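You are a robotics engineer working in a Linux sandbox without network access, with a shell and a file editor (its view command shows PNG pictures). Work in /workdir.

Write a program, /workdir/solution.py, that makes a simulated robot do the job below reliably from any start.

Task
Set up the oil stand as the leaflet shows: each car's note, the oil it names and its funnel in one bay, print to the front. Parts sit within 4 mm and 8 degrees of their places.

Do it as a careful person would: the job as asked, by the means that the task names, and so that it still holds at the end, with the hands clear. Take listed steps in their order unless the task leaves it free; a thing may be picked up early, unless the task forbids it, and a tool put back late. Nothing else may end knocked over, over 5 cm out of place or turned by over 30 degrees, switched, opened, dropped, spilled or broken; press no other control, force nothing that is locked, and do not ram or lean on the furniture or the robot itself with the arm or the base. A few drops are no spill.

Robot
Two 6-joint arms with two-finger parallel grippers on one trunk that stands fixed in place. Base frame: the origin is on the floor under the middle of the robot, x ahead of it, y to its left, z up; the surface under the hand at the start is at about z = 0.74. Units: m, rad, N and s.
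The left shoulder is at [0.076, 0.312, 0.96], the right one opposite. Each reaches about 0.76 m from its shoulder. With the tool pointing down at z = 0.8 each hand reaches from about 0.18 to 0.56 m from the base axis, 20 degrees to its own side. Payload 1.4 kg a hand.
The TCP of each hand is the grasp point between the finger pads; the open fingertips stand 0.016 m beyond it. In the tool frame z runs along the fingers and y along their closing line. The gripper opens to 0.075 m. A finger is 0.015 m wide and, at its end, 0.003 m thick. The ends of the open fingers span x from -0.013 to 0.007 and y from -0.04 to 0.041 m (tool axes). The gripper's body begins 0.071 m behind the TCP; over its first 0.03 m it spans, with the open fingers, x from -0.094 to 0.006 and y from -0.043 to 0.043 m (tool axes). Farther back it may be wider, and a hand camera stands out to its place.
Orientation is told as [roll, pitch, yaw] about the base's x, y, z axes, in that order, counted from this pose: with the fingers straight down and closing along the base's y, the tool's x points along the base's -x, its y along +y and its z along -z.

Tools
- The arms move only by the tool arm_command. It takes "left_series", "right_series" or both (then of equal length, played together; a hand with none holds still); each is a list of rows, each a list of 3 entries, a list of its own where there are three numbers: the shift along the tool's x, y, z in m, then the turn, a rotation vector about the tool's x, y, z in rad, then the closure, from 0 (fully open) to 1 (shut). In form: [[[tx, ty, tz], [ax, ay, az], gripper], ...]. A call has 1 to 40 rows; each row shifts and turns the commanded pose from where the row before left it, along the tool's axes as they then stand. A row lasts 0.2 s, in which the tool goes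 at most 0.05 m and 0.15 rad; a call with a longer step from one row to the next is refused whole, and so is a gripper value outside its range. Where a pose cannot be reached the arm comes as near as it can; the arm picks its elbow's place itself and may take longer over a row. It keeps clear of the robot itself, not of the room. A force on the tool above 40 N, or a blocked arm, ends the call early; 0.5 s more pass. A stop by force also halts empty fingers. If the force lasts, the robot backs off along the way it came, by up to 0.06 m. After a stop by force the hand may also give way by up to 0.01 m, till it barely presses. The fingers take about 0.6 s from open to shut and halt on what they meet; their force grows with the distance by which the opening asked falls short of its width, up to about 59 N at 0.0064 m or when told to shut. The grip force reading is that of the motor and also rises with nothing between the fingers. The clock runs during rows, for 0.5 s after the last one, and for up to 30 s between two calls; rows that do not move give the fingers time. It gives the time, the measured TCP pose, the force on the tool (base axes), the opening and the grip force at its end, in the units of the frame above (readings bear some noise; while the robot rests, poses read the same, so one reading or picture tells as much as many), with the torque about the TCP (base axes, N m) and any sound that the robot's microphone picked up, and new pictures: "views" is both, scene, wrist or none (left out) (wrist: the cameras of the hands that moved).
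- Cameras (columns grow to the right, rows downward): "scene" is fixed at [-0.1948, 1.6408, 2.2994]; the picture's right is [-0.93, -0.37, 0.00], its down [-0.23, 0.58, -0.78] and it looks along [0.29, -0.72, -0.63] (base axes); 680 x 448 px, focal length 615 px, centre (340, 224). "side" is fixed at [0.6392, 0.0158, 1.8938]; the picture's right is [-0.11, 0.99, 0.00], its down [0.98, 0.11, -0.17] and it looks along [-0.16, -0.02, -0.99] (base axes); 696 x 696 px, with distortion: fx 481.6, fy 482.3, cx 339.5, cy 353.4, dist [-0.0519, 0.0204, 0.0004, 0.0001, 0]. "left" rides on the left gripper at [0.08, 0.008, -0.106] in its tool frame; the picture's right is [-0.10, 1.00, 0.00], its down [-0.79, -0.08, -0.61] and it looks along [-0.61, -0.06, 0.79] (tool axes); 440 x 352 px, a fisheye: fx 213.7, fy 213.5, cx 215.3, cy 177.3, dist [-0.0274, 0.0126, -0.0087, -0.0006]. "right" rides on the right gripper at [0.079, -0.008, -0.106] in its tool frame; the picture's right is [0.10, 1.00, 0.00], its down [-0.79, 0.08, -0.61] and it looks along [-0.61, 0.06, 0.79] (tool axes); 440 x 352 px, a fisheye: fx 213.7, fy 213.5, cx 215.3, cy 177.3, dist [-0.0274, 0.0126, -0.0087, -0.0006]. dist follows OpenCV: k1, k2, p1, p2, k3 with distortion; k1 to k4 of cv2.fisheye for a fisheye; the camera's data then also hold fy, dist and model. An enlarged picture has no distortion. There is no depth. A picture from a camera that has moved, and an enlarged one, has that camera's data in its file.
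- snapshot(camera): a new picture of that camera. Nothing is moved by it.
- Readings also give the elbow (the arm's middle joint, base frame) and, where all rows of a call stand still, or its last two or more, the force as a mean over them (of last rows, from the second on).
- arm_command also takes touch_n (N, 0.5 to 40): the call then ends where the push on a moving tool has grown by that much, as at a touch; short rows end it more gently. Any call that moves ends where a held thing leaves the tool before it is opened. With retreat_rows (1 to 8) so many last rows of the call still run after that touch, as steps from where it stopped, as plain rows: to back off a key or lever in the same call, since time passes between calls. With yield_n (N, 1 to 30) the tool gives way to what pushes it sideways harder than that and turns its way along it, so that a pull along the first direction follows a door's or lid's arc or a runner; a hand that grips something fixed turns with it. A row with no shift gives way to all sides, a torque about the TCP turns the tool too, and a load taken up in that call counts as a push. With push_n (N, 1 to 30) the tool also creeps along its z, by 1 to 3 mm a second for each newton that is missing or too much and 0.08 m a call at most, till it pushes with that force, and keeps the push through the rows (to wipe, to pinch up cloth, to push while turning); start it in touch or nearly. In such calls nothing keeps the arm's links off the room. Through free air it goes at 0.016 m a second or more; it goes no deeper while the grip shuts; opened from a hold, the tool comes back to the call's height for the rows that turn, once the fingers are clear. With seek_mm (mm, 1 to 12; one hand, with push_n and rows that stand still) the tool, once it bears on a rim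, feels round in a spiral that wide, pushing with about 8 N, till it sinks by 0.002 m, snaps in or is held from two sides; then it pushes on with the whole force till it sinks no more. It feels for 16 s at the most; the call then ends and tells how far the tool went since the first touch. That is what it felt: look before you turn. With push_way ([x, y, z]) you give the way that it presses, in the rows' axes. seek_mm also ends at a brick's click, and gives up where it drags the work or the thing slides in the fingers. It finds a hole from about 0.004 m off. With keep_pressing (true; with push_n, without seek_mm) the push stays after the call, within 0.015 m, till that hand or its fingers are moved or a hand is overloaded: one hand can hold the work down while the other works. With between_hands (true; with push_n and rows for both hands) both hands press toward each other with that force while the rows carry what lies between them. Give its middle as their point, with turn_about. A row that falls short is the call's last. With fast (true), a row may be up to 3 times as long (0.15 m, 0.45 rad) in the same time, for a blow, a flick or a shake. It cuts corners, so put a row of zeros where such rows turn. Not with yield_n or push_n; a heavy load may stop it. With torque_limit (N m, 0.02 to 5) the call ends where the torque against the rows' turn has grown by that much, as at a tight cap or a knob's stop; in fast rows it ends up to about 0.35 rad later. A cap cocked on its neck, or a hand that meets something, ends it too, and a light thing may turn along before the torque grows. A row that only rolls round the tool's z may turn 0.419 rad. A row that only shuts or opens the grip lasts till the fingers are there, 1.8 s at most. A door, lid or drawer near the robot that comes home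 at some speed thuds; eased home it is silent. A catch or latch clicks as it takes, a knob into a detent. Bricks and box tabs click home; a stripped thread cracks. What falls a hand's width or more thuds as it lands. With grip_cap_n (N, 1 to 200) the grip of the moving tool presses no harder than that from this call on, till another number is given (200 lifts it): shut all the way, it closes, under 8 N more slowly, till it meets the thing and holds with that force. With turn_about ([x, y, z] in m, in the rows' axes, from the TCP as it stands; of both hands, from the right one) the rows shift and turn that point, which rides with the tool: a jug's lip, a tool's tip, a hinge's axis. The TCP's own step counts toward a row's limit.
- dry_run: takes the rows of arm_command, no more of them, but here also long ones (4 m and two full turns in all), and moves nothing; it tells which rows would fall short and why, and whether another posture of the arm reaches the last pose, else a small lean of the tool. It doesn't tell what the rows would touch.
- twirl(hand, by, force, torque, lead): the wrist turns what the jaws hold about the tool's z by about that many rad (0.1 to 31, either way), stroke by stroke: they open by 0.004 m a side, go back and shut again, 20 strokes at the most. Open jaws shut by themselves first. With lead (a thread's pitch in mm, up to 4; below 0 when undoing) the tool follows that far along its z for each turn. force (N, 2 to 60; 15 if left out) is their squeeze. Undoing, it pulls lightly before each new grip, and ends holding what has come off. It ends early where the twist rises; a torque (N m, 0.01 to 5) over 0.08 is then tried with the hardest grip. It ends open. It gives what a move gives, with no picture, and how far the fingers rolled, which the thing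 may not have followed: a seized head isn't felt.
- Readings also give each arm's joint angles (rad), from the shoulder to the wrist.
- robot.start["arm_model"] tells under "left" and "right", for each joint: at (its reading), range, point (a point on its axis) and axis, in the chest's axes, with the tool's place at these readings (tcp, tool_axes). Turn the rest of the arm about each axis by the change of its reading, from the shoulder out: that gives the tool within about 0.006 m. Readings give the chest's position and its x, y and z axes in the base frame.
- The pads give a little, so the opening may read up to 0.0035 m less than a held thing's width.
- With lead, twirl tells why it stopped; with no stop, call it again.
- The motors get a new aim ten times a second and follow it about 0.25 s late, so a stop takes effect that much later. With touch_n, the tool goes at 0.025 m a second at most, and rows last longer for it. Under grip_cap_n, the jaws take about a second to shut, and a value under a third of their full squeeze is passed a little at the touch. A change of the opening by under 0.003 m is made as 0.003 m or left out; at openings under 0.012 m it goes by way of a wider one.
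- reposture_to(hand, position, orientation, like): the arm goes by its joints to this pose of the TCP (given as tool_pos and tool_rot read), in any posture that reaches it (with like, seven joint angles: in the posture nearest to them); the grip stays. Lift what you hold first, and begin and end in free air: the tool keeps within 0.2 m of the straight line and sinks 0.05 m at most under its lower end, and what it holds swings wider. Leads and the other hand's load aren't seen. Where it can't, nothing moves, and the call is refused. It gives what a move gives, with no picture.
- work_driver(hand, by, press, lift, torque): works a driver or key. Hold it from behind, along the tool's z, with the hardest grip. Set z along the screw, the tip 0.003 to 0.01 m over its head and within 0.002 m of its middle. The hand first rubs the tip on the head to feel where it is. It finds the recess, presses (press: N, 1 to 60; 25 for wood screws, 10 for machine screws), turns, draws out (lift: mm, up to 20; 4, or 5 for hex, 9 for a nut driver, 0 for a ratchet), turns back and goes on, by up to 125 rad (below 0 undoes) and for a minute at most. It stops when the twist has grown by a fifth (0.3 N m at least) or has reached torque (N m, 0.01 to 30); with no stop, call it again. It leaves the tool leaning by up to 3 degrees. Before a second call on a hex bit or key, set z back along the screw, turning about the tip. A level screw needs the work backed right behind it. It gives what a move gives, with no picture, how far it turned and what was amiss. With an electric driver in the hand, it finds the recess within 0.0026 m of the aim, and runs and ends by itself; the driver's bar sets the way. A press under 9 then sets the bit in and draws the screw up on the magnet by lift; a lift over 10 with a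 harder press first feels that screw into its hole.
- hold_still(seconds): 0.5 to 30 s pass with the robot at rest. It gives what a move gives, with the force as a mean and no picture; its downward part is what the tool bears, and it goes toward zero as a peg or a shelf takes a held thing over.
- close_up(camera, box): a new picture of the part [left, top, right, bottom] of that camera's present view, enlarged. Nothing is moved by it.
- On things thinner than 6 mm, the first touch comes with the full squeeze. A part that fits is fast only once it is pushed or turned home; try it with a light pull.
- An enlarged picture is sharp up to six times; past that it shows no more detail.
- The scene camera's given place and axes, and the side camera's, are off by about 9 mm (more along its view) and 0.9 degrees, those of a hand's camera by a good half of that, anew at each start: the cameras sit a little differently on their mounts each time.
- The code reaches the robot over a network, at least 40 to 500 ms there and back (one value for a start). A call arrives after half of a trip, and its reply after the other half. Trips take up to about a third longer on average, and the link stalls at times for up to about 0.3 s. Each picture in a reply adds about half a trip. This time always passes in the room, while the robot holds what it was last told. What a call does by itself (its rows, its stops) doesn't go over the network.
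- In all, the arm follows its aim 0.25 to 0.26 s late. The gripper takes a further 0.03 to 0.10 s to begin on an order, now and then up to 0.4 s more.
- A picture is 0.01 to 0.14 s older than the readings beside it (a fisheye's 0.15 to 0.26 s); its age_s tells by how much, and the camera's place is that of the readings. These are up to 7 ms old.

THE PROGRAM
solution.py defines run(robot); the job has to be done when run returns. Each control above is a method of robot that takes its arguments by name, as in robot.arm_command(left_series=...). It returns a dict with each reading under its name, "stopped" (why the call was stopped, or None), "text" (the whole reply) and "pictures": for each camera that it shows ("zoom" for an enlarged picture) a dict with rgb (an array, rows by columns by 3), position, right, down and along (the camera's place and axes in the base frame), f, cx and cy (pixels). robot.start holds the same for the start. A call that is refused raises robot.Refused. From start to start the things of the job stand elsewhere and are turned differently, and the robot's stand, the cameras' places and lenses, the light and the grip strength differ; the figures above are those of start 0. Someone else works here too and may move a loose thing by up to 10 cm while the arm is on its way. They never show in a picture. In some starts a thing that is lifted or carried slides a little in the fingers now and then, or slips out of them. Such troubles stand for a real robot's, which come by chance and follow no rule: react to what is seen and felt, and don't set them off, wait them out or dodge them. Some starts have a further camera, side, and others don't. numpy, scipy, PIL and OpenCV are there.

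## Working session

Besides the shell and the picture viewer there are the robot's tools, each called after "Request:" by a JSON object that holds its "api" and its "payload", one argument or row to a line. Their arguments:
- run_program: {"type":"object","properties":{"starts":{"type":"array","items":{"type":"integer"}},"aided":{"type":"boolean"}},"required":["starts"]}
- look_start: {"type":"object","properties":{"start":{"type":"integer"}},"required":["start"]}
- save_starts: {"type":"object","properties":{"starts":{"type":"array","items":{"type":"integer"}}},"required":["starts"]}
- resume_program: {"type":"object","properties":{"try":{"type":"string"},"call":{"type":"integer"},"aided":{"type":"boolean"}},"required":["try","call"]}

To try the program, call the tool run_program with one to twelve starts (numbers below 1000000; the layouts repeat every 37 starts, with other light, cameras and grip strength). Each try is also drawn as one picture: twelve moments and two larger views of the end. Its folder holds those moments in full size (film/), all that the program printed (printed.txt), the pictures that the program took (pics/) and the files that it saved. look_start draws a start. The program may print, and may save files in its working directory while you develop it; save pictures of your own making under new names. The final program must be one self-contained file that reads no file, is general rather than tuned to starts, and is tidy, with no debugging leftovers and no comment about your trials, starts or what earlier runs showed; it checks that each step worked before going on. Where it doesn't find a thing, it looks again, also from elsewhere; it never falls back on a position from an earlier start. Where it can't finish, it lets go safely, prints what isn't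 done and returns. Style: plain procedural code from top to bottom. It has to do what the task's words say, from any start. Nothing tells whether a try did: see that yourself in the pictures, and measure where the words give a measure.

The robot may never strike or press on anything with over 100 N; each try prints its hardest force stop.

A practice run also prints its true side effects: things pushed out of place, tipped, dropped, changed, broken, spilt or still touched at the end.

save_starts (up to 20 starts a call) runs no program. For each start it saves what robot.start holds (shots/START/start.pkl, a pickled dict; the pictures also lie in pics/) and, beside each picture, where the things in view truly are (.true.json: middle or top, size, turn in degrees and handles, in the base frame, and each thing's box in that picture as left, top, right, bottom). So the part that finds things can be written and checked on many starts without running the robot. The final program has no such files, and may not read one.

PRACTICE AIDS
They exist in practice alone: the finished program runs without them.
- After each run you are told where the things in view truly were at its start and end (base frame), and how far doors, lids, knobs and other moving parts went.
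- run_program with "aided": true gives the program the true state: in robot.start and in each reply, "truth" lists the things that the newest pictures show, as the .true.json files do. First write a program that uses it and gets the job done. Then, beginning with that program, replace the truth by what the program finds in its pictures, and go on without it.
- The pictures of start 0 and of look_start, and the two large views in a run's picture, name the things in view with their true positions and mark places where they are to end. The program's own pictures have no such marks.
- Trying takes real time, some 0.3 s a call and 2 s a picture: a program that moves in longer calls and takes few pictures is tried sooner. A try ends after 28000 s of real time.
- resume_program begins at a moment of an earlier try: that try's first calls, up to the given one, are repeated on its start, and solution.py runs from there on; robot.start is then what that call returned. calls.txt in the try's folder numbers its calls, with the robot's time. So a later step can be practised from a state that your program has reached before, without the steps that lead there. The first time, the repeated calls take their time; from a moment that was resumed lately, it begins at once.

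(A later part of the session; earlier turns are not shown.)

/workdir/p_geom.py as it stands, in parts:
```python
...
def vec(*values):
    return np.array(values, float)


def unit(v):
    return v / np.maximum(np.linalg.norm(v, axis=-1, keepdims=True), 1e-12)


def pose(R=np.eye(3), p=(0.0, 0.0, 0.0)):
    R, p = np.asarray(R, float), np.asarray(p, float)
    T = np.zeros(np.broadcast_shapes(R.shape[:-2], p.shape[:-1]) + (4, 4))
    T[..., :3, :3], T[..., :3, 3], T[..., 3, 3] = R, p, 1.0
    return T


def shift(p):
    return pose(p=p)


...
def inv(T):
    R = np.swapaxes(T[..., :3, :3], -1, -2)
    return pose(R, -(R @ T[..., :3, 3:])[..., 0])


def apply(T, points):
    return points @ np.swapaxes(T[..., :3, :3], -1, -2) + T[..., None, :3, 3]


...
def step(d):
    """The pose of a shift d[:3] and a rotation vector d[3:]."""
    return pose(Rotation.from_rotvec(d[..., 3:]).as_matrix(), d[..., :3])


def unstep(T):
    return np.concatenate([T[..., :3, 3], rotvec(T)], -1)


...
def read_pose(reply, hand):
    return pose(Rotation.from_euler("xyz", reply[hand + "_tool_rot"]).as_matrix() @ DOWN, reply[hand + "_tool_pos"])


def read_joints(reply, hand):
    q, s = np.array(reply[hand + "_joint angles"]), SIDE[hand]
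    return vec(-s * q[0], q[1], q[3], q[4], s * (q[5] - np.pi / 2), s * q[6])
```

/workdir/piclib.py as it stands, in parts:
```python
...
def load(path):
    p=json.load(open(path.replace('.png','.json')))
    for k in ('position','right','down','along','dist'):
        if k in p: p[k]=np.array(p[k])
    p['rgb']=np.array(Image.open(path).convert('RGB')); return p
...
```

View /workdir/v/a.png

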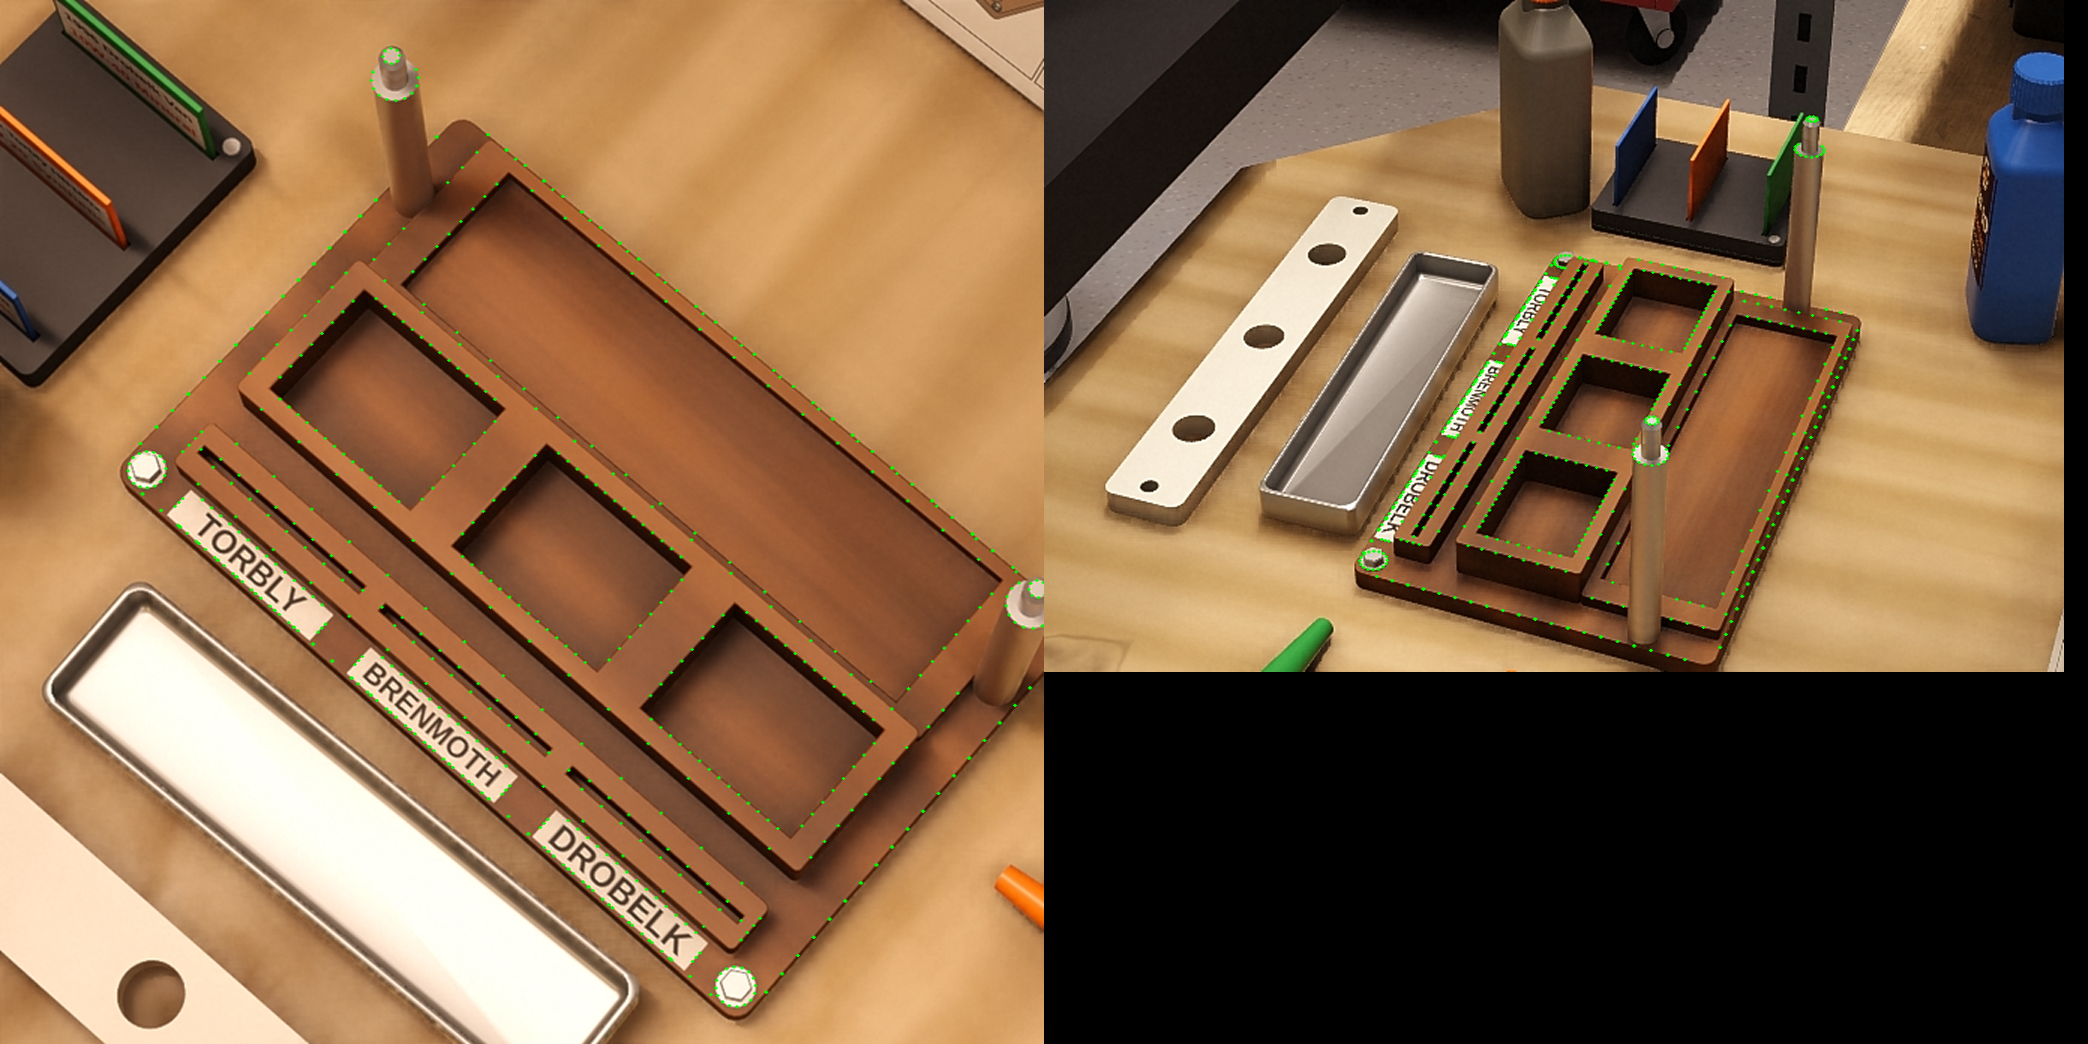

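```bash
cd /workdir; cat > p_shapes.py <<'E'
# ---------------------------------------------------------------- shapes
# A shape has solids (boxes with rounded upright edges: middle, half sizes, radius) and edges
# (point, tangent, way out, the two faces that meet there, the colour on the inner side).

MM = 0.001
TONES = ["light", "dark", "white", "steel", "green", "blue", "orange", "grey", "black"]


def solid(x, y, z0, z1, hx, hy, radius=0.0):
    return vec(x, y, (z0 + z1) / 2, hx, hy, (z1 - z0) / 2, radius) * MM


def ring(hx, hy, radius, nx, ny, arc):
    """Corners of a rounded rectangle, anticlockwise."""
    points = []
    for k, count in enumerate((nx, ny, nx, ny)):
        signs = vec(*((1, 1), (-1, 1), (-1, -1), (1, -1), (1, 1))[k:k + 2])
        angles = (k + np.linspace(0, 1, arc + 1)) * np.pi / 2
        first, second = signs * (hx - radius, hy - radius)
        bend = first + radius * np.c_[np.cos(angles), np.sin(angles)]
        points += [bend[:-1], bend[-1] + np.arange(count)[:, None] / max(count, 1) * (second - first)]
    return np.vstack(points)


def loft(sections, tone, at=(0, 0), pitch=5.0, arc=6):
    """Edges of a closed body through sections (z, half x, half y, corner radius), in mm."""
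    sections = vec(*sections)
    nx, ny = np.ceil(2 * (sections[:, 1:3] - sections[:, 3:]).max(0) / pitch).astype(int)
    levels = [a + (b - a) * t for a, b in zip(sections, sections[1:])
              for t in np.linspace(0, 1, int(np.ceil((b[0] - a[0]) / pitch)), endpoint=False)] + [sections[-1]]
    V = np.array([np.insert(ring(*s[1:], nx, ny, arc) + at, 2, s[0], axis=1) for s in levels]) * MM
    W = np.roll(V, -1, 1)
    N = unit(np.cross(W[1:] - V[:-1], V[1:] - W[:-1]))
    lid = np.broadcast_to(Z, N[:1].shape)
    rows = []
    for a, b, n, m in ((V[:-1], V[1:], N, np.roll(N, 1, 1)),
                       (V, W, np.concatenate([-lid, N]), np.concatenate([N, lid]))):
        for front, back in ((n, m), (m, n)):
            rows.append(np.concatenate([(a + b) / 2, unit(b - a), n + m, front, back], -1).reshape(-1, 15))
    rows = np.vstack(rows)
    rows = rows[(rows[:, 9:12] * rows[:, 12:15]).sum(1) < 0.9999]
    return np.insert(rows, 15, TONES.index(tone), axis=1)


def outline(x, y, z, hx, hy, radius, tone, pitch=5.0):
    """Edges of a rounded rectangle drawn on a face that looks up, in mm."""
    nx, ny = np.ceil(2 * vec(hx - radius, hy - radius) / pitch).astype(int)
    V = np.insert(ring(hx, hy, radius, nx, ny, int(np.ceil(radius / 2.5))) + (x, y), 2, z, axis=1) * MM
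    W = np.roll(V, -1, 0)
    D = unit(W - V)
    return np.c_[(V + W) / 2, D, np.cross(D, Z), np.tile(vec(0, 0, 1, 0, 0, 0, TONES.index(tone)), (len(V), 1))]


def moved(edges, T):
    out = edges.copy()
    out[:, :15] = (edges[:, :15].reshape(-1, 5, 3) @ T[:3, :3].T).reshape(-1, 15)
    out[:, :3] += T[:3, 3]
    return out


def shape(solids, edges=()):
    solids = np.array(solids)
    skin = [np.insert(ring(*s[3:5], s[6], *np.ceil((s[3:5] - s[6]) / 0.012).astype(int), 2 if s[6] else 0) + s[:2],
                      2, z, axis=1)
            for s in solids for z in s[2] + np.linspace(-1, 1, 2 + int(s[5] / 0.012)) * s[5]]
    return {"solids": solids, "edges": np.vstack(edges) if len(edges) else None, "skin": np.vstack(skin)}


# The stand's frame lies on the bench under the middle of its plate; x points to its back.
BAY = {"orange": 78.0, "blue": 0.0, "green": -78.0}
PLATE, SLOT_X, POCKET_X, RAIL_X, POST_Y, POST_TOP = 10.0, -60.5, -10.5, 49.5, 123.0, 108.0


def stand_shape():
    solids = [solid(0, 0, 0, PLATE, 82.3, 132, 6), solid(SLOT_X, 0, 0, 20.5, 9, 117),
              solid(POCKET_X, 0, 0, 27.3, 28.8, 117), solid(RAIL_X, 0, 0, 15.6, 31.3, 117)]
    edges = [loft([(0, 82.3, 132, 6), (PLATE, 82.3, 132, 6)], "dark", pitch=7),
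             outline(SLOT_X, 0, 20.5, 8.85, 116.7, 2, "light", 9), outline(POCKET_X, 0, 27.3, 28.8, 116.7, 2, "light", 7),
             outline(RAIL_X, 0, 15.6, 31.0, 116.7, 2, "light", 9), outline(RAIL_X, 0, 15.6, 26.15, 104.3, 0, "dark", 7)]
    for y in BAY.values():
        edges += [outline(SLOT_X, y, 20.5, 1.75, 35, 0, "dark", 7), outline(POCKET_X, y, 27.3, 22.5, 30.5, 0, "dark"),
                  outline(-76.5, y, PLATE, 5.6, 31, 0, "light", 4)]
    for y in (-POST_Y, POST_Y):
        solids += [solid(RAIL_X, y, 0, POST_TOP, 7, 7, 7), solid(RAIL_X, y, 0, 125, 4, 4, 4)]
        edges += [outline(RAIL_X, y, POST_TOP, 7, 7, 7, "white"), outline(-75.5, y * 124 / POST_Y, 11, 6, 6, 6, "light")]
    return shape(solids, edges)

E
cat > p_vision.py <<'E'
# ---------------------------------------------------------------- pictures


def to_pixels(pic, v):
    """Pixels of points given in the camera's frame."""
    r = np.maximum(np.hypot(v[..., 0], v[..., 1]), 1e-9)
    angle = np.arctan2(r, v[..., 2])
    if pic.get("model") == "fisheye":
        radius = angle * np.polyval(np.r_[pic["dist"][::-1], 1], np.minimum(angle, 1.3) ** 2)
    else:
        radius = np.tan(np.minimum(angle, 1.5))
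    focal = vec(pic["f"], pic.get("fy", pic["f"]))
    return v[..., :2] * (radius / r)[..., None] * focal + (pic["cx"] - 0.5, pic["cy"] - 0.5)


def project(pic, points):
    return to_pixels(pic, (points - pic["T"][:3, 3]) @ pic["T"][:3, :3])


def sample(image, uv):
    flat = uv.reshape(-1, uv.shape[-2], 2).astype(np.float32)
    parts = [cv2.remap(image, flat[i:i + 30000], None, cv2.INTER_LINEAR) for i in range(0, len(flat), 30000)]
    return np.concatenate(parts).reshape(uv.shape[:-1] + image.shape[2:])


def blocked(points, eye, bodies, grow=0.0):
    """Which points lie, seen from the eye, behind one of the bodies (pairs of pose and solids)."""
    hidden = np.zeros(len(points), bool)
    for T, solids in bodies:
        p, e = apply(inv(T), points), apply(inv(T), eye[None])
        ray = unit(e - p) + 1e-12
        start = (p + 0.002 * ray)[:, None] - solids[:, :3]
        half = solids[:, 3:6] + grow
        a, b = (-half - start) / ray[:, None], (half - start) / ray[:, None]
        enter, leave = np.minimum(a, b).max(-1), np.maximum(a, b).min(-1)
        hidden |= ((leave > np.maximum(enter, 0)) & (enter < np.linalg.norm(e - p, axis=1)[:, None])).any(1)
    return hidden


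def seen_edges(pic, form, T, others):
    """The edges of a shape that a picture should show: points, pixels, outward normals, tones."""
    eye = pic["T"][:3, 3]
    E = form["edges"]
    view = apply(inv(T), eye[None]) - E[:, :3]
    E = E[((E[:, 9:12] * view).sum(1) > 0) & ((E[:, 12:15] * view).sum(1) <= 0)]
    E = moved(E, T)
    plane = np.cross(E[:, 3:6], unit(eye - E[:, :3]))
    uv = project(pic, E[:, :3])
    keep = (np.linalg.norm(plane, axis=1) > 0.45) & (sample(pic["free"], uv[None])[0] > 0.99)
    E, plane, uv = E[keep], plane[keep], uv[keep]
    keep = ~blocked(E[:, :3], eye, others, 0.0015)
    if form.get("hides_itself"):
        keep &= ~blocked(E[:, :3], eye, [(T, form["solids"])], -0.0005)
    E, plane, uv = E[keep], plane[keep], uv[keep]
    normal = unit(project(pic, E[:, :3] + 1e-4 * E[:, 3:6]) - uv)[:, ::-1] * (1, -1)
    outward = plane * np.sign((plane * E[:, 6:9]).sum(1))[:, None]
    normal *= np.sign(((project(pic, E[:, :3] + 1e-4 * outward) - uv) * normal).sum(1))[:, None]
    return E[:, :3], uv, normal, E[:, 15].astype(int)


def find_edges(pic, uv, normal, tones, reach):
    """Along each normal: how far off the likeliest edge of the right colour is, and how clear it is."""
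    t = np.arange(-reach - 2.0, reach + 2.1, 0.5 if reach < 6 else 1.0)
    gap = int(round(1 / (t[1] - t[0])))
    line = uv[:, None] + t[:, None] * normal[:, None]
    side = (normal[:, ::-1] * (1, -1))[:, None]
    colour = sum(sample(pic["rgb"], line + s * side) for s in (-1, 0, 1)) / 3
    tone = np.zeros(line.shape[:2], np.float32)
    for k in np.unique(tones):
        tone[tones == k] = sample(tone_map(pic, TONES[k]), line[tones == k])
    middle = slice(2 * gap, -2 * gap)
    slope = np.linalg.norm(colour[:, 3 * gap:-gap] - colour[:, gap:-3 * gap], axis=-1)
    clear = np.clip(tone[:, :-4 * gap] - tone[:, 4 * gap:], 0, 1) * np.clip((slope - 3) / 12, 0, 1)
    clear *= sample(pic["free"], line[:, middle]) > 0.99
    clear[:, 1:-1] *= (slope[:, 1:-1] >= slope[:, 2:]) & (slope[:, 1:-1] >= slope[:, :-2])
    t = t[middle]
    k = 1 + (clear * np.exp(-(t / reach) ** 2))[:, 1:-1].argmax(1)
    rows = np.arange(len(k))
    a, b, c = slope[rows, k - 1], slope[rows, k], slope[rows, k + 1]
    return t[k] + np.clip(0.5 * (a - c) / np.minimum(a - 2 * b + c, -1e-6), -1, 1) / gap, clear[rows, k]


def fit(pics, form, T, spread, about=None, others=(), reaches=(6, 4, 3, 2, 2)):
    """Lay a shape's edges on those in the pictures. It may move by about `spread` in the frame `about`.

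    Gives the pose, the share of its edges that were met, their number, and the information matrix."""
    about = T if about is None else about
    own, x = inv(about) @ T, np.zeros(6)
    for reach in reaches:
        T = about @ step(x * spread) @ own
        marks = []
        for pic in pics:
            points, uv, normal, tones = seen_edges(pic, form, T, others)
            if len(points):
                offset, clear = find_edges(pic, uv, normal, tones, reach)
                marks.append((pic, apply(inv(about @ step(x * spread)), points), uv + offset[:, None] * normal, normal, clear))
        if sum(len(m[1]) for m in marks) < 8:
            return T, 0.0, 0, np.zeros((6, 6))
        clear = np.concatenate([m[4] for m in marks])
        for width in (1.0, 0.7, 0.5):
            trials = about @ step((x + np.vstack([np.zeros(6), 1e-3 * np.eye(6)])) * spread)
            miss = np.hstack([((project(pic, apply(trials, points)) - goal) * normal).sum(-1)
                              for pic, points, goal, normal, _ in marks])
            J = (miss[1:] - miss[0]).T * 1e3
            weight = clear / (1 + (miss[0] / (width * max(reach - 0.7, 1))) ** 2) ** 2
            weight *= min(1, 80 / max(weight.sum(), 1)) / (0.3 * reach) ** 2
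            H = J.T @ (J * weight[:, None])
            x -= np.linalg.solve(H + np.eye(6), J.T @ (weight * miss[0]) + x)
    met = np.minimum(2 * clear, 1) * np.exp(-(miss[0] / 1.2) ** 2)
    return about @ step(x * spread) @ own, met.mean(), len(met), H / np.outer(spread, spread)

E
cat > t_dev.py <<'E'
import pickle,glob,json,time
from PIL import Image
np.set_printoptions(precision=2,suppress=True,linewidth=170)
def given(p):
    U,_,V=np.linalg.svd(np.c_[p['right'],p['down'],p['along']]); return pose(U@V,p['position'])
def draw(pic,items,scale=2,others=()):
    im=cv2.resize(np.clip(pic['rgb'],0,255).astype('u1'),None,fx=scale,fy=scale,interpolation=cv2.INTER_CUBIC)
    for form,T,col in items:
        P,uv,n,t=seen_edges(pic,form,T,others)
        for u in uv: cv2.circle(im,tuple(np.round(((u+.5)*scale-.5)*16).astype(int)),13,col,-1,cv2.LINE_AA,4)
    return im
def sheet(ims,cols=2,out='v/a.png'):
    h=max(i.shape[0] for i in ims);w=max(i.shape[1] for i in ims); cols=min(cols,len(ims))
    o=np.zeros((h*((len(ims)+cols-1)//cols),w*cols,3),'u1')
    for k,i in enumerate(ims): o[h*(k//cols):,w*(k%cols):][:i.shape[0],:i.shape[1]]=i
    Image.fromarray(o).save('/workdir/'+out)
E
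cat > t1.py <<'E'
def tone_map(pic,name):
    if name not in pic:
        l=np.log(pic['rgb'][...,1]+20)/0.35
        pic[name]={'light':l,'dark':-l,'white':np.log(pic['rgb'][...,2]+20)/0.35}[name]
    return pic[name]
def prep(p,T):
    pic=dict(p); pic['T']=T; raw=p['rgb'].astype('f4'); pic['rgb']=cv2.GaussianBlur(raw,(0,0),0.6)
    dark=cv2.GaussianBlur(raw,(0,0),1.5).max(2)<48
    dark=cv2.morphologyEx(dark.astype('u1'),cv2.MORPH_OPEN,np.ones((9,9)))
    free=1-cv2.dilate(dark,np.ones((7,7))); free[:2]=0;free[-2:]=0;free[:,:2]=0;free[:,-2:]=0
    pic['free']=free.astype('f4'); return pic
ST=stand_shape(); ST['hides_itself']=True
def register(pic,T):
    P,uv,n,t=seen_edges(pic,ST,T,[])
    l=cv2.GaussianBlur(tone_map(pic,'light'),(0,0),1.2); sg=np.where(t==1,-1,1)
    g=np.dstack([cv2.Sobel(l,-1,1,0),cv2.Sobel(l,-1,0,1)])/8*pic['free'][...,None]
    a=np.arange(-0.14,0.141,0.008*214/pic['f']*1.2)
    W=np.stack(np.meshgrid(a,a,[-0.05,0,0.05]),-1).reshape(-1,3)
    C=pic['T']; Pc=apply(inv(C),P[::2])
    U=to_pixels(pic,Pc@Rotation.from_rotvec(W).as_matrix().transpose(0,2,1))
    sc=np.clip(-(sample(g,U)*n[::2]).sum(-1)*sg[::2],-0.1,0.2).mean(1)
    res=[]
    for k in range(4):
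        i=sc.argmax(); T1=C@step(np.r_[0,0,0,W[i]])@inv(C)@T
        sc[np.linalg.norm(W[:,:2]-W[i,:2],axis=1)<0.02]=-9
        res.append(fit([pic],ST,T1,vec(.02,.02,.02,.08,.08,.08),about=C,reaches=(6,5,4,3,3,2,2)))
    return max(res,key=lambda r:r[1])
if __name__=='__main__':
  out={}
  for run in ('007_start2','007_start6','007_start27'):
    L=pickle.load(open(f'runs/{run}/log.pkl','rb')); n={t['name']:t for t in L[0][2]['truth']}['orange oil note']['centre']
    T=shift([n[0]+0.02,n[1]-0.215,0.74]); ims=[]; out[run]=[]
    for l in L:
        if not l[1] or l[1][-1] not in('cal','calzoom'): continue
        h=l[1][0]; p=list(l[2]['pictures'].values())[0]; pic=prep(p,given(p))
        if l[0]=='move': r=l[2]
        T1,met,cnt,H=register(pic,T); C=T@inv(T1)@pic['T']
        d=unstep(inv(pic['T'])@C)
        if run=='007_start2': print(h,l[0],'%.2f'%met,cnt,d[:3]*1e3,np.degrees(d[3:]))
        out[run].append(dict(h=h,kind=l[0],q=read_joints(r,h),tool=read_pose(r,h),cam0=pic['T'],cam=C,met=met,H=H,cmd=l[1][1] if l[0]=='move' else None))
        ims.append(draw(pic,[(ST,T1,(0,255,0))],1.2))
    if run=='007_start2': sheet(ims[:12],4)
  pickle.dump(out,open('v/cal.pkl','wb'))
E
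cat p_geom.py p_shapes.py p_vision.py t_dev.py t1.py > t_run.py; time python t_run.py
```

```text
right move 0.73 673 [ 13.65 -12.6    3.06] [-3.59  1.39 -0.55]
right move 0.73 676 [ -4.51  -7.39 -10.4 ] [0.91 4.67 0.49]
right move 0.68 666 [-8.25 -9.37 -6.55] [0.62 5.64 1.56]
right move 0.64 746 [9.36 8.58 8.74] [-0.59 -2.76 -3.09]
right move 0.66 590 [13.84 -4.4  14.5 ] [-0.73 -0.21 -5.12]
right zoom 0.49 543 [15.83 -0.3  14.68] [ 0.02 -0.32 -5.68]
right move 0.74 657 [17.01 -7.6   1.1 ] [-4.23  0.74  0.3 ]
right move 0.76 685 [ 13.24 -14.17   5.81] [-3.81  1.87 -1.02]
right move 0.77 636 [ 12.86 -10.51   2.1 ] [-3.69  1.88 -2.48]
right move 0.66 700 [11.01  6.93 10.24] [-1.36 -2.61 -2.78]
right move 0.73 659 [17.92 -3.63 -1.2 ] [-3.69  1.11  1.27]
right zoom 0.75 636 [19.81 -5.93 -1.08] [-4.    0.89  0.91]
right move 0.72 671 [ 10.42  -9.17 -10.34] [-0.65  2.79  2.69]
right move 0.63 740 [ 6.97 11.81 10.81] [-0.01 -3.09 -2.91]
right move 0.69 669 [  3.41  -8.51 -11.86] [0.42 4.17 1.58]
right move 0.76 676 [ 0.07 -9.41 -8.14] [-0.54  4.51  1.14]
right move 0.64 751 [-10.04  -9.4  -12.91] [-0.5   8.61 -0.36]
right zoom 0.74 709 [-13.06 -12.17 -10.57] [-0.76  8.64 -0.35]
right move 0.63 663 [13.32  2.27 10.57] [-0.81 -0.96 -4.74]
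right move 0.64 669 [12.02  5.89 13.85] [-0.07 -2.15 -4.12]
right move 0.68 712 [-6.39 -7.99 -2.87] [0.59 4.4  0.25]
right move 0.68 656 [11.77  8.75 11.77] [-1.41 -2.38 -2.97]
right move 0.74 646 [19.58  1.05  4.75] [-3.9  -0.93  0.09]
right zoom 0.78 632 [24.81  2.05  6.56] [-3.64 -1.6  -0.49]
right move 0.76 673 [ 10.96 -15.81   0.95] [-3.68  2.38 -0.77]
right move 0.75 668 [12.79 -8.42  6.64] [-2.88  1.17 -3.55]
right move 0.72 671 [  5.19  -7.87 -11.94] [0.5  3.29 2.43]
right move 0.67 657 [12.13  8.88 15.59] [-0.48 -2.3  -3.99]
right move 0.73 673 [ 10.02 -10.49  -2.86] [-3.57  3.21 -0.14]
right zoom 0.75 623 [ 12.13 -11.69  -3.8 ] [-3.76  3.01 -0.51]
right move 0.68 707 [11.96  9.26  7.14] [-1.49 -2.59 -2.59]
left move 0.75 662 [-1.7   9.92  1.76] [1.34 2.19 0.49]
left move 0.77 670 [-3.34 -0.53  2.2 ] [-0.65  2.26  0.94]
left move 0.73 671 [-2.56  1.5   2.16] [-0.9   2.24  0.31]
left move 0.76 685 [ 5.3  -3.74  2.05] [-1.13  1.54  0.61]
left move 0.78 677 [ 0.27 -2.91 -0.88] [-1.7   1.64  0.01]
left zoom 0.81 677 [ 1.34 -4.27 -1.14] [-1.89  1.52 -0.16]
left move 0.70 689 [ 8.81 -1.55  5.7 ] [-1.14  0.86 -0.14]
left move 0.70 602 [-2.05  7.92  6.99] [1.87 2.01 0.4 ]
left move 0.70 710 [ 9.84 -2.87  5.62] [-1.18  1.17  0.24]
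left move 0.66 738 [14.93 -0.83 11.58] [-1.36 -0.02 -0.27]
left move 0.67 711 [ 3.73 12.47  2.48] [ 1.81  1.32 -0.45]
left zoom 0.77 711 [ 2.27 15.6   4.96] [ 2.43  1.47 -0.21]
left move 0.76 680 [ 0.45 -1.33  3.76] [-0.57  1.98  0.84]
left move 0.73 661 [ 5.57  0.87 -1.31] [-1.35  1.06 -0.32]
left move 0.69 716 [7.08 2.05 6.02] [-0.52  1.81  0.35]
left move 0.65 705 [-1.98  4.81  5.07] [1.97 1.84 0.76]
left move 0.79 666 [ 0.34 -2.44 -0.09] [-1.15  2.19  0.44]
left zoom 0.82 622 [-1.39 -1.9  -0.26] [-1.06  2.37  0.61]
left move 0.78 591 [-2.97 -0.75  0.94] [-0.83  2.16  0.73]
left move 0.77 677 [ 1.7  -3.16  0.52] [-1.32  1.51  0.28]
left move 0.76 677 [ 9.11 -3.85  2.22] [-1.13  1.21  0.5 ]
left move 0.76 680 [ 3.26 -1.5   2.79] [-0.95  1.94  0.42]
left move 0.72 672 [-0.54  1.19  0.74] [-0.59  2.38  0.41]
left zoom 0.78 672 [-3.28  0.01  0.9 ] [-0.72  2.61  0.79]
left move 0.72 676 [-2.33  0.97  3.89] [0.65 2.38 1.24]
left move 0.72 701 [-1.62 -0.14  3.16] [0.61 2.32 1.39]
left move 0.66 714 [ 5.06 13.29  1.9 ] [ 1.84  1.11 -0.73]
left move 0.77 666 [ 3.48 -3.49 -1.13] [-1.42  1.55  0.45]
left move 0.65 709 [0.47 7.64 4.67] [1.14 2.06 0.16]
left zoom 0.74 710 [-3.04  9.27  5.75] [1.48 2.49 0.59]
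left move 0.73 670 [-2.06 10.74  1.39] [1.37 1.88 0.84]
real	1m33.050s
user	1m28.101s
sys	0m6.756s
```

View /workdir/v/a.png

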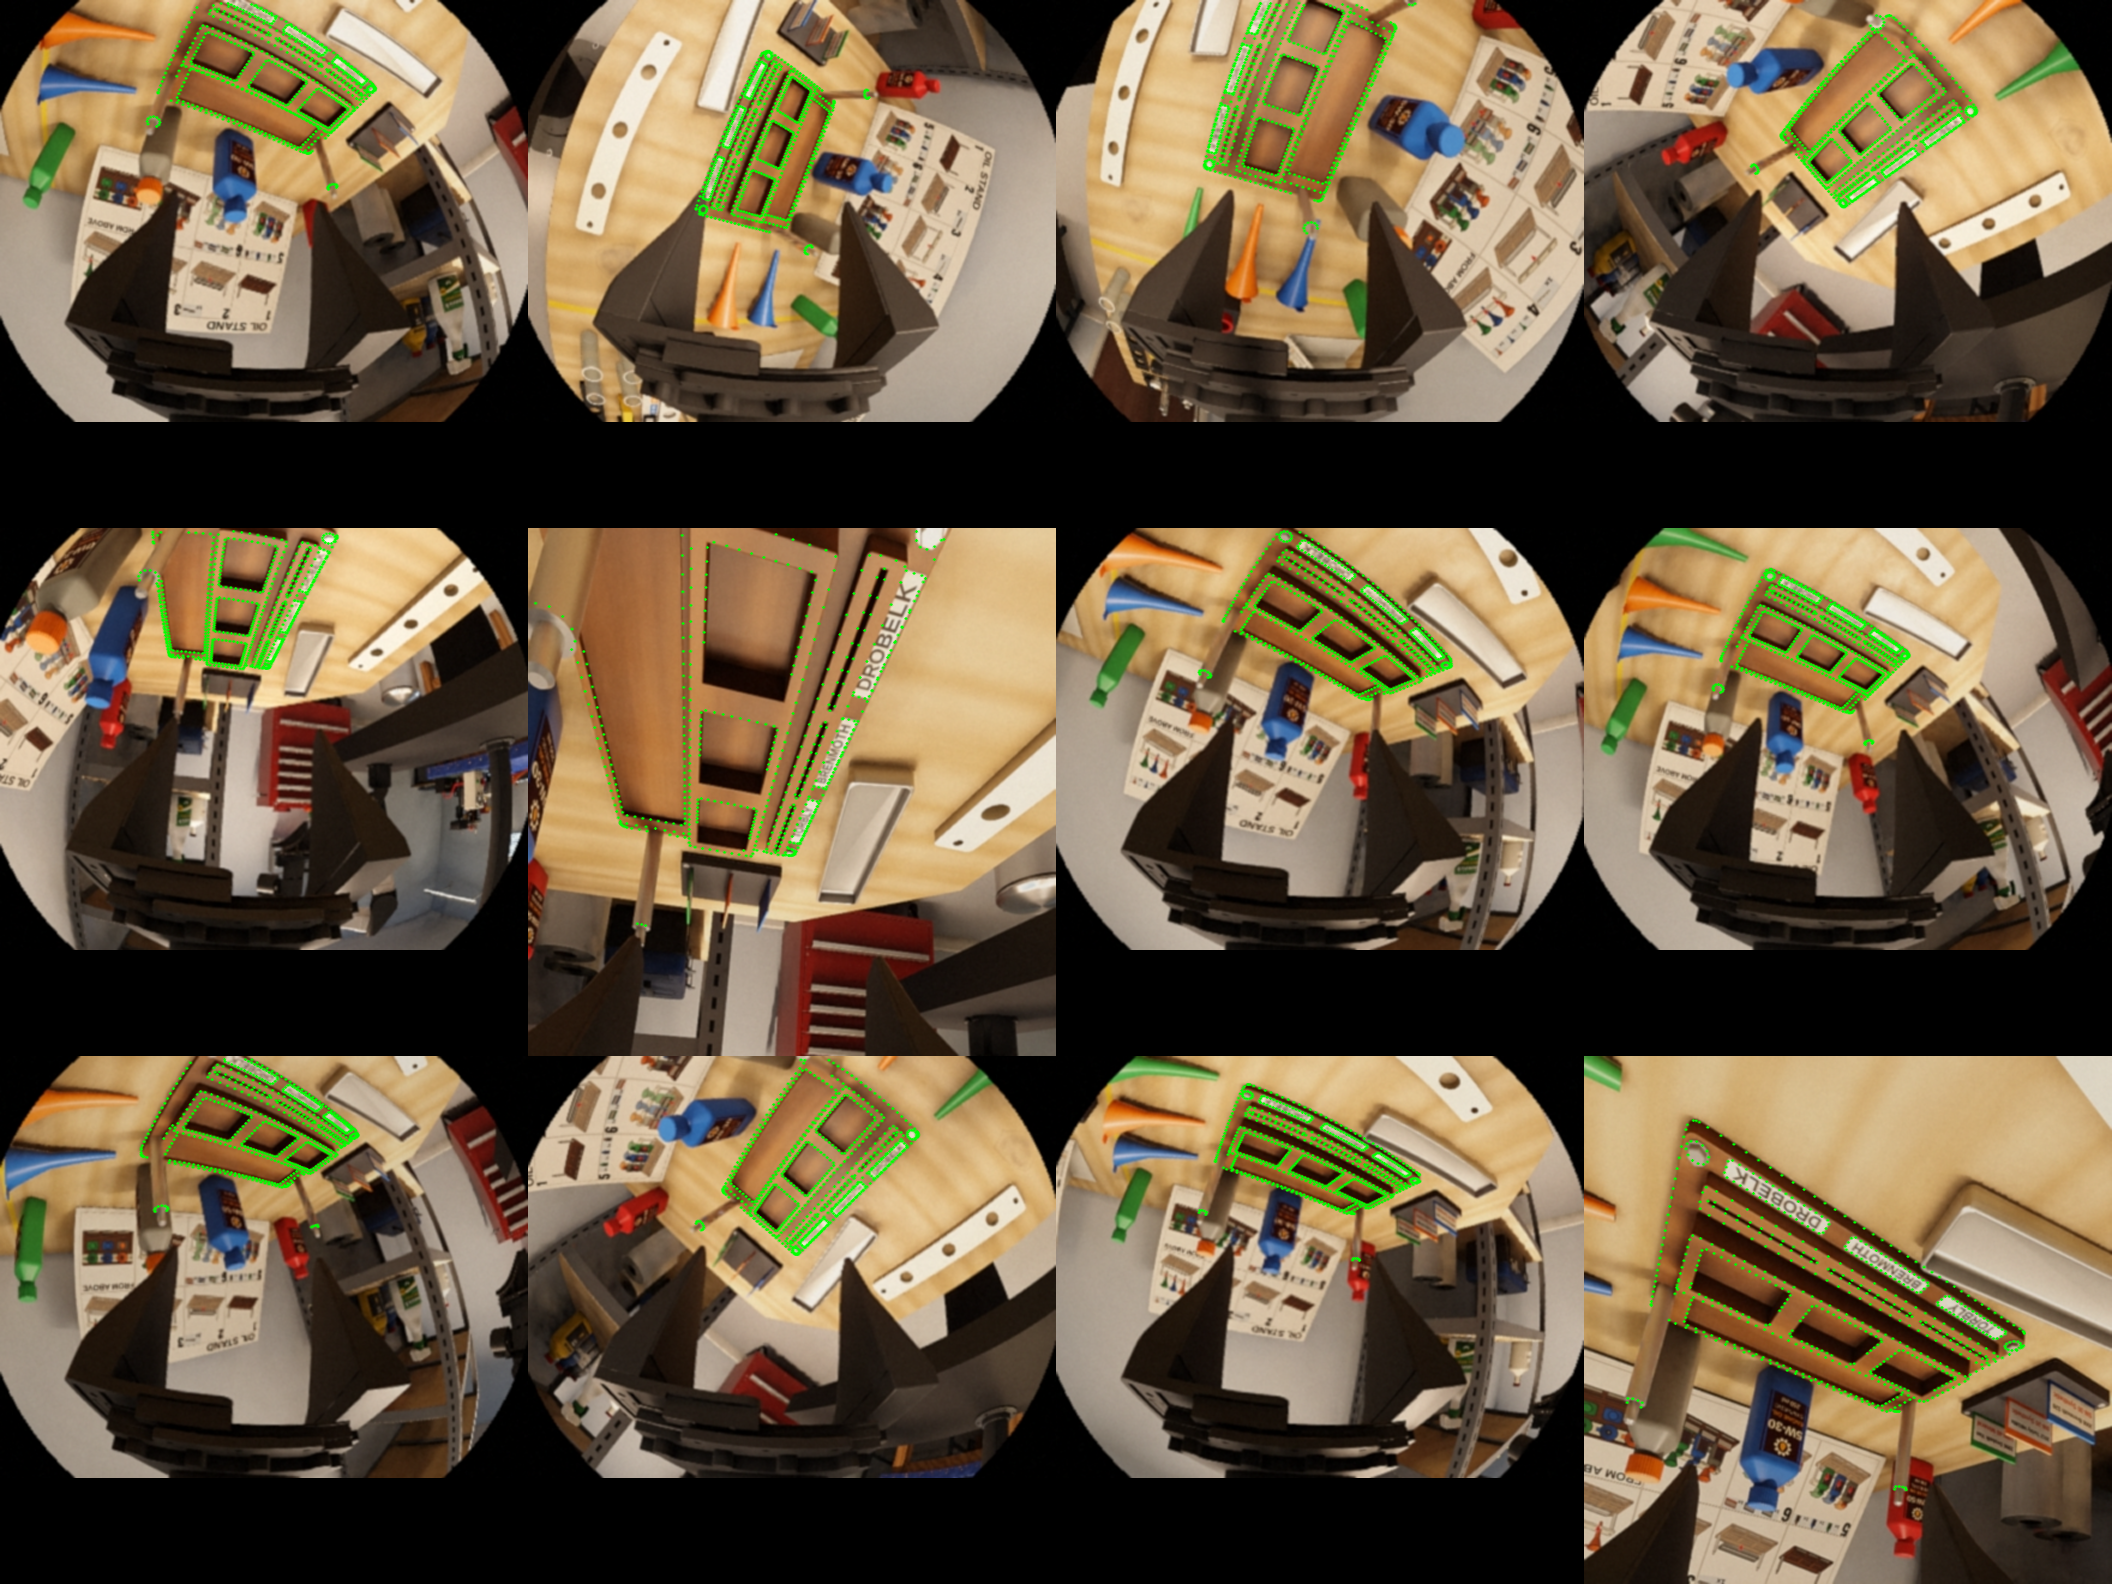

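```bash
cd /workdir && ls -la && cat p_geom.py
```

```text
total 132
drwxr-xr-x  7 agent agent  4096 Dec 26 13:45 .
drwxr-xr-x 22 root  root   4096 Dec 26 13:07 ..
-rw-r--r--  1 agent agent  1456 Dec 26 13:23 ex1.py
-rw-r--r--  1 agent agent   700 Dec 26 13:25 ex2.py
-rw-r--r--  1 agent agent  1535 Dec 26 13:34 ex3.py
-rw-r--r--  1 agent agent   453 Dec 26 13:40 ex4.py
-rw-r--r--  1 agent agent  2876 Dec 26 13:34 ex_base.py
-rw-r--r--  1 agent agent  6323 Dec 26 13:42 fitstand.py
-rw-r--r--  1 agent agent  1120 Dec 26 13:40 handview.py
-rw-r--r--  1 agent agent  1894 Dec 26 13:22 kin0.py
-rw-r--r--  1 agent agent   656 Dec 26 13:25 mont.py
-rw-r--r--  1 agent agent  3729 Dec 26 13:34 p_geom.py
-rw-r--r--  1 agent agent  4488 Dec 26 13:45 p_shapes.py
-rw-r--r--  1 agent agent  5710 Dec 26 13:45 p_vision.py
-rw-r--r--  1 agent agent   457 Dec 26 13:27 piclib.py
drwxr-xr-x  2 agent agent  4096 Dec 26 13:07 pics
drwxr-xr-x 12 agent agent  4096 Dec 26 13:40 runs
drwxr-xr-x 51 agent agent  4096 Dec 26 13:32 shots
-rw-r--r--  1 agent agent  7058 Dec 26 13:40 solution.py
drwxr-xr-x  3 agent agent  4096 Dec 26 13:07 start0
-rw-r--r--  1 agent agent  2381 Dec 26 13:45 t1.py
-rw-r--r--  1 agent agent   891 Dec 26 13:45 t_dev.py
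-rw-r--r--  1 agent agent 17199 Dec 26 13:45 t_run.py
-rw-r--r--  1 agent agent   310 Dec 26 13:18 truthlib.py
drwxr-xr-x  2 agent agent  4096 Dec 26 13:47 v
import numpy as np
import cv2
from scipy.optimize import least_squares
from scipy.spatial.transform import Rotation

# ---------------------------------------------------------------- poses

X, Y, Z = np.eye(3)
DOWN = np.diag([-1.0, 1.0, -1.0])


def vec(*values):
    return np.array(values, float)


def unit(v):
    return v / np.maximum(np.linalg.norm(v, axis=-1, keepdims=True), 1e-12)


def pose(R=np.eye(3), p=(0.0, 0.0, 0.0)):
    R, p = np.asarray(R, float), np.asarray(p, float)
    T = np.zeros(np.broadcast_shapes(R.shape[:-2], p.shape[:-1]) + (4, 4))
    T[..., :3, :3], T[..., :3, 3], T[..., 3, 3] = R, p, 1.0
    return T


def shift(p):
    return pose(p=p)


def turn(axis, angle):
    w = np.asarray(angle, float)[..., None] * axis
    return pose(Rotation.from_rotvec(w.reshape(-1, 3)).as_matrix().reshape(w.shape + (3,)))


def inv(T):
    R = np.swapaxes(T[..., :3, :3], -1, -2)
    return pose(R, -(R @ T[..., :3, 3:])[..., 0])


def apply(T, points):
    return points @ np.swapaxes(T[..., :3, :3], -1, -2) + T[..., None, :3, 3]


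def rotvec(T):
    return Rotation.from_matrix(T[..., :3, :3]).as_rotvec()


def step(d):
    """The pose of a shift d[:3] and a rotation vector d[3:]."""
    return pose(Rotation.from_rotvec(d[..., 3:]).as_matrix(), d[..., :3])


def unstep(T):
    return np.concatenate([T[..., :3, 3], rotvec(T)], -1)


# ---------------------------------------------------------------- kinematics

SIDE = {"left": 1.0, "right": -1.0}
UPPER, FORE, FORE_BEND, WRIST = 0.264, 0.25224, 0.24017, 0.074
GRIP_POINT = vec(0.044, 0.0, 0.1663)
LOW = vec(-2.5, -1.53, 0.30, -1.535, -1.53, -2.059)
HIGH = vec(2.5, 2.05, 3.05, 1.535, 1.53, 2.059)


def arm_root(hand):
    return vec(0.06, 0.3 * SIDE[hand], 0.96)


def joint_frames(hand, q):
    """Frames at the six joints and at the TCP. Joints: swing, three pitches, side bend, roll."""
    q = np.asarray(q, float)
    swing = shift(arm_root(hand)) @ turn(Z, q[..., 0])
    shoulder = swing @ shift(0.02 * X) @ turn(Y, q[..., 1])
    elbow = shoulder @ shift(UPPER * Z) @ turn(Y, q[..., 2] - FORE_BEND)
    pitch = elbow @ shift(FORE * Z) @ turn(Y, q[..., 3] + FORE_BEND - np.pi)
    bend = pitch @ shift(-WRIST * Z) @ turn(X, q[..., 4])
    roll = bend @ turn(Z, q[..., 5])
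    return [swing, shoulder, elbow, pitch, bend, roll, roll @ pose(DOWN, DOWN @ GRIP_POINT)]


def forward(hand, q):
    return joint_frames(hand, q)[-1]


def inverse(hand, T):
    """Joint angles for tool poses, and how far (rad) they stay within the joints' ranges."""
    wrist = T[..., :3, 3] - T[..., :3, :3] @ GRIP_POINT - arm_root(hand)
    swing = np.arctan2(wrist[..., 1], wrist[..., 0])
    M = turn(Z, -swing)[..., :3, :3] @ T[..., :3, :3] @ DOWN
    pitch = np.arctan2(M[..., 0, 2], M[..., 2, 2])
    out = np.hypot(wrist[..., 0], wrist[..., 1]) - 0.02 + WRIST * np.sin(pitch)
    up = wrist[..., 2] + WRIST * np.cos(pitch)
    cosine = (out ** 2 + up ** 2 - UPPER ** 2 - FORE ** 2) / (2 * UPPER * FORE)
    fold = np.arccos(np.clip(cosine, -1, 1))
    shoulder = np.arctan2(out, up) - np.arctan2(FORE * np.sin(fold), UPPER + FORE * np.cos(fold))
    elbow = fold + FORE_BEND
    q = np.stack([swing, shoulder, elbow, pitch - shoulder - elbow + np.pi,
                  -np.arcsin(np.clip(M[..., 1, 2], -1, 1)), np.arctan2(M[..., 1, 0], M[..., 1, 1])], -1)
    return q, np.minimum(q - LOW, HIGH - q).min(-1) - np.maximum(cosine - 1, 0)


def read_pose(reply, hand):
    return pose(Rotation.from_euler("xyz", reply[hand + "_tool_rot"]).as_matrix() @ DOWN, reply[hand + "_tool_pos"])


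def read_joints(reply, hand):
    q, s = np.array(reply[hand + "_joint angles"]), SIDE[hand]
    return vec(-s * q[0], q[1], q[3], q[4], s * (q[5] - np.pi / 2), s * q[6])
```

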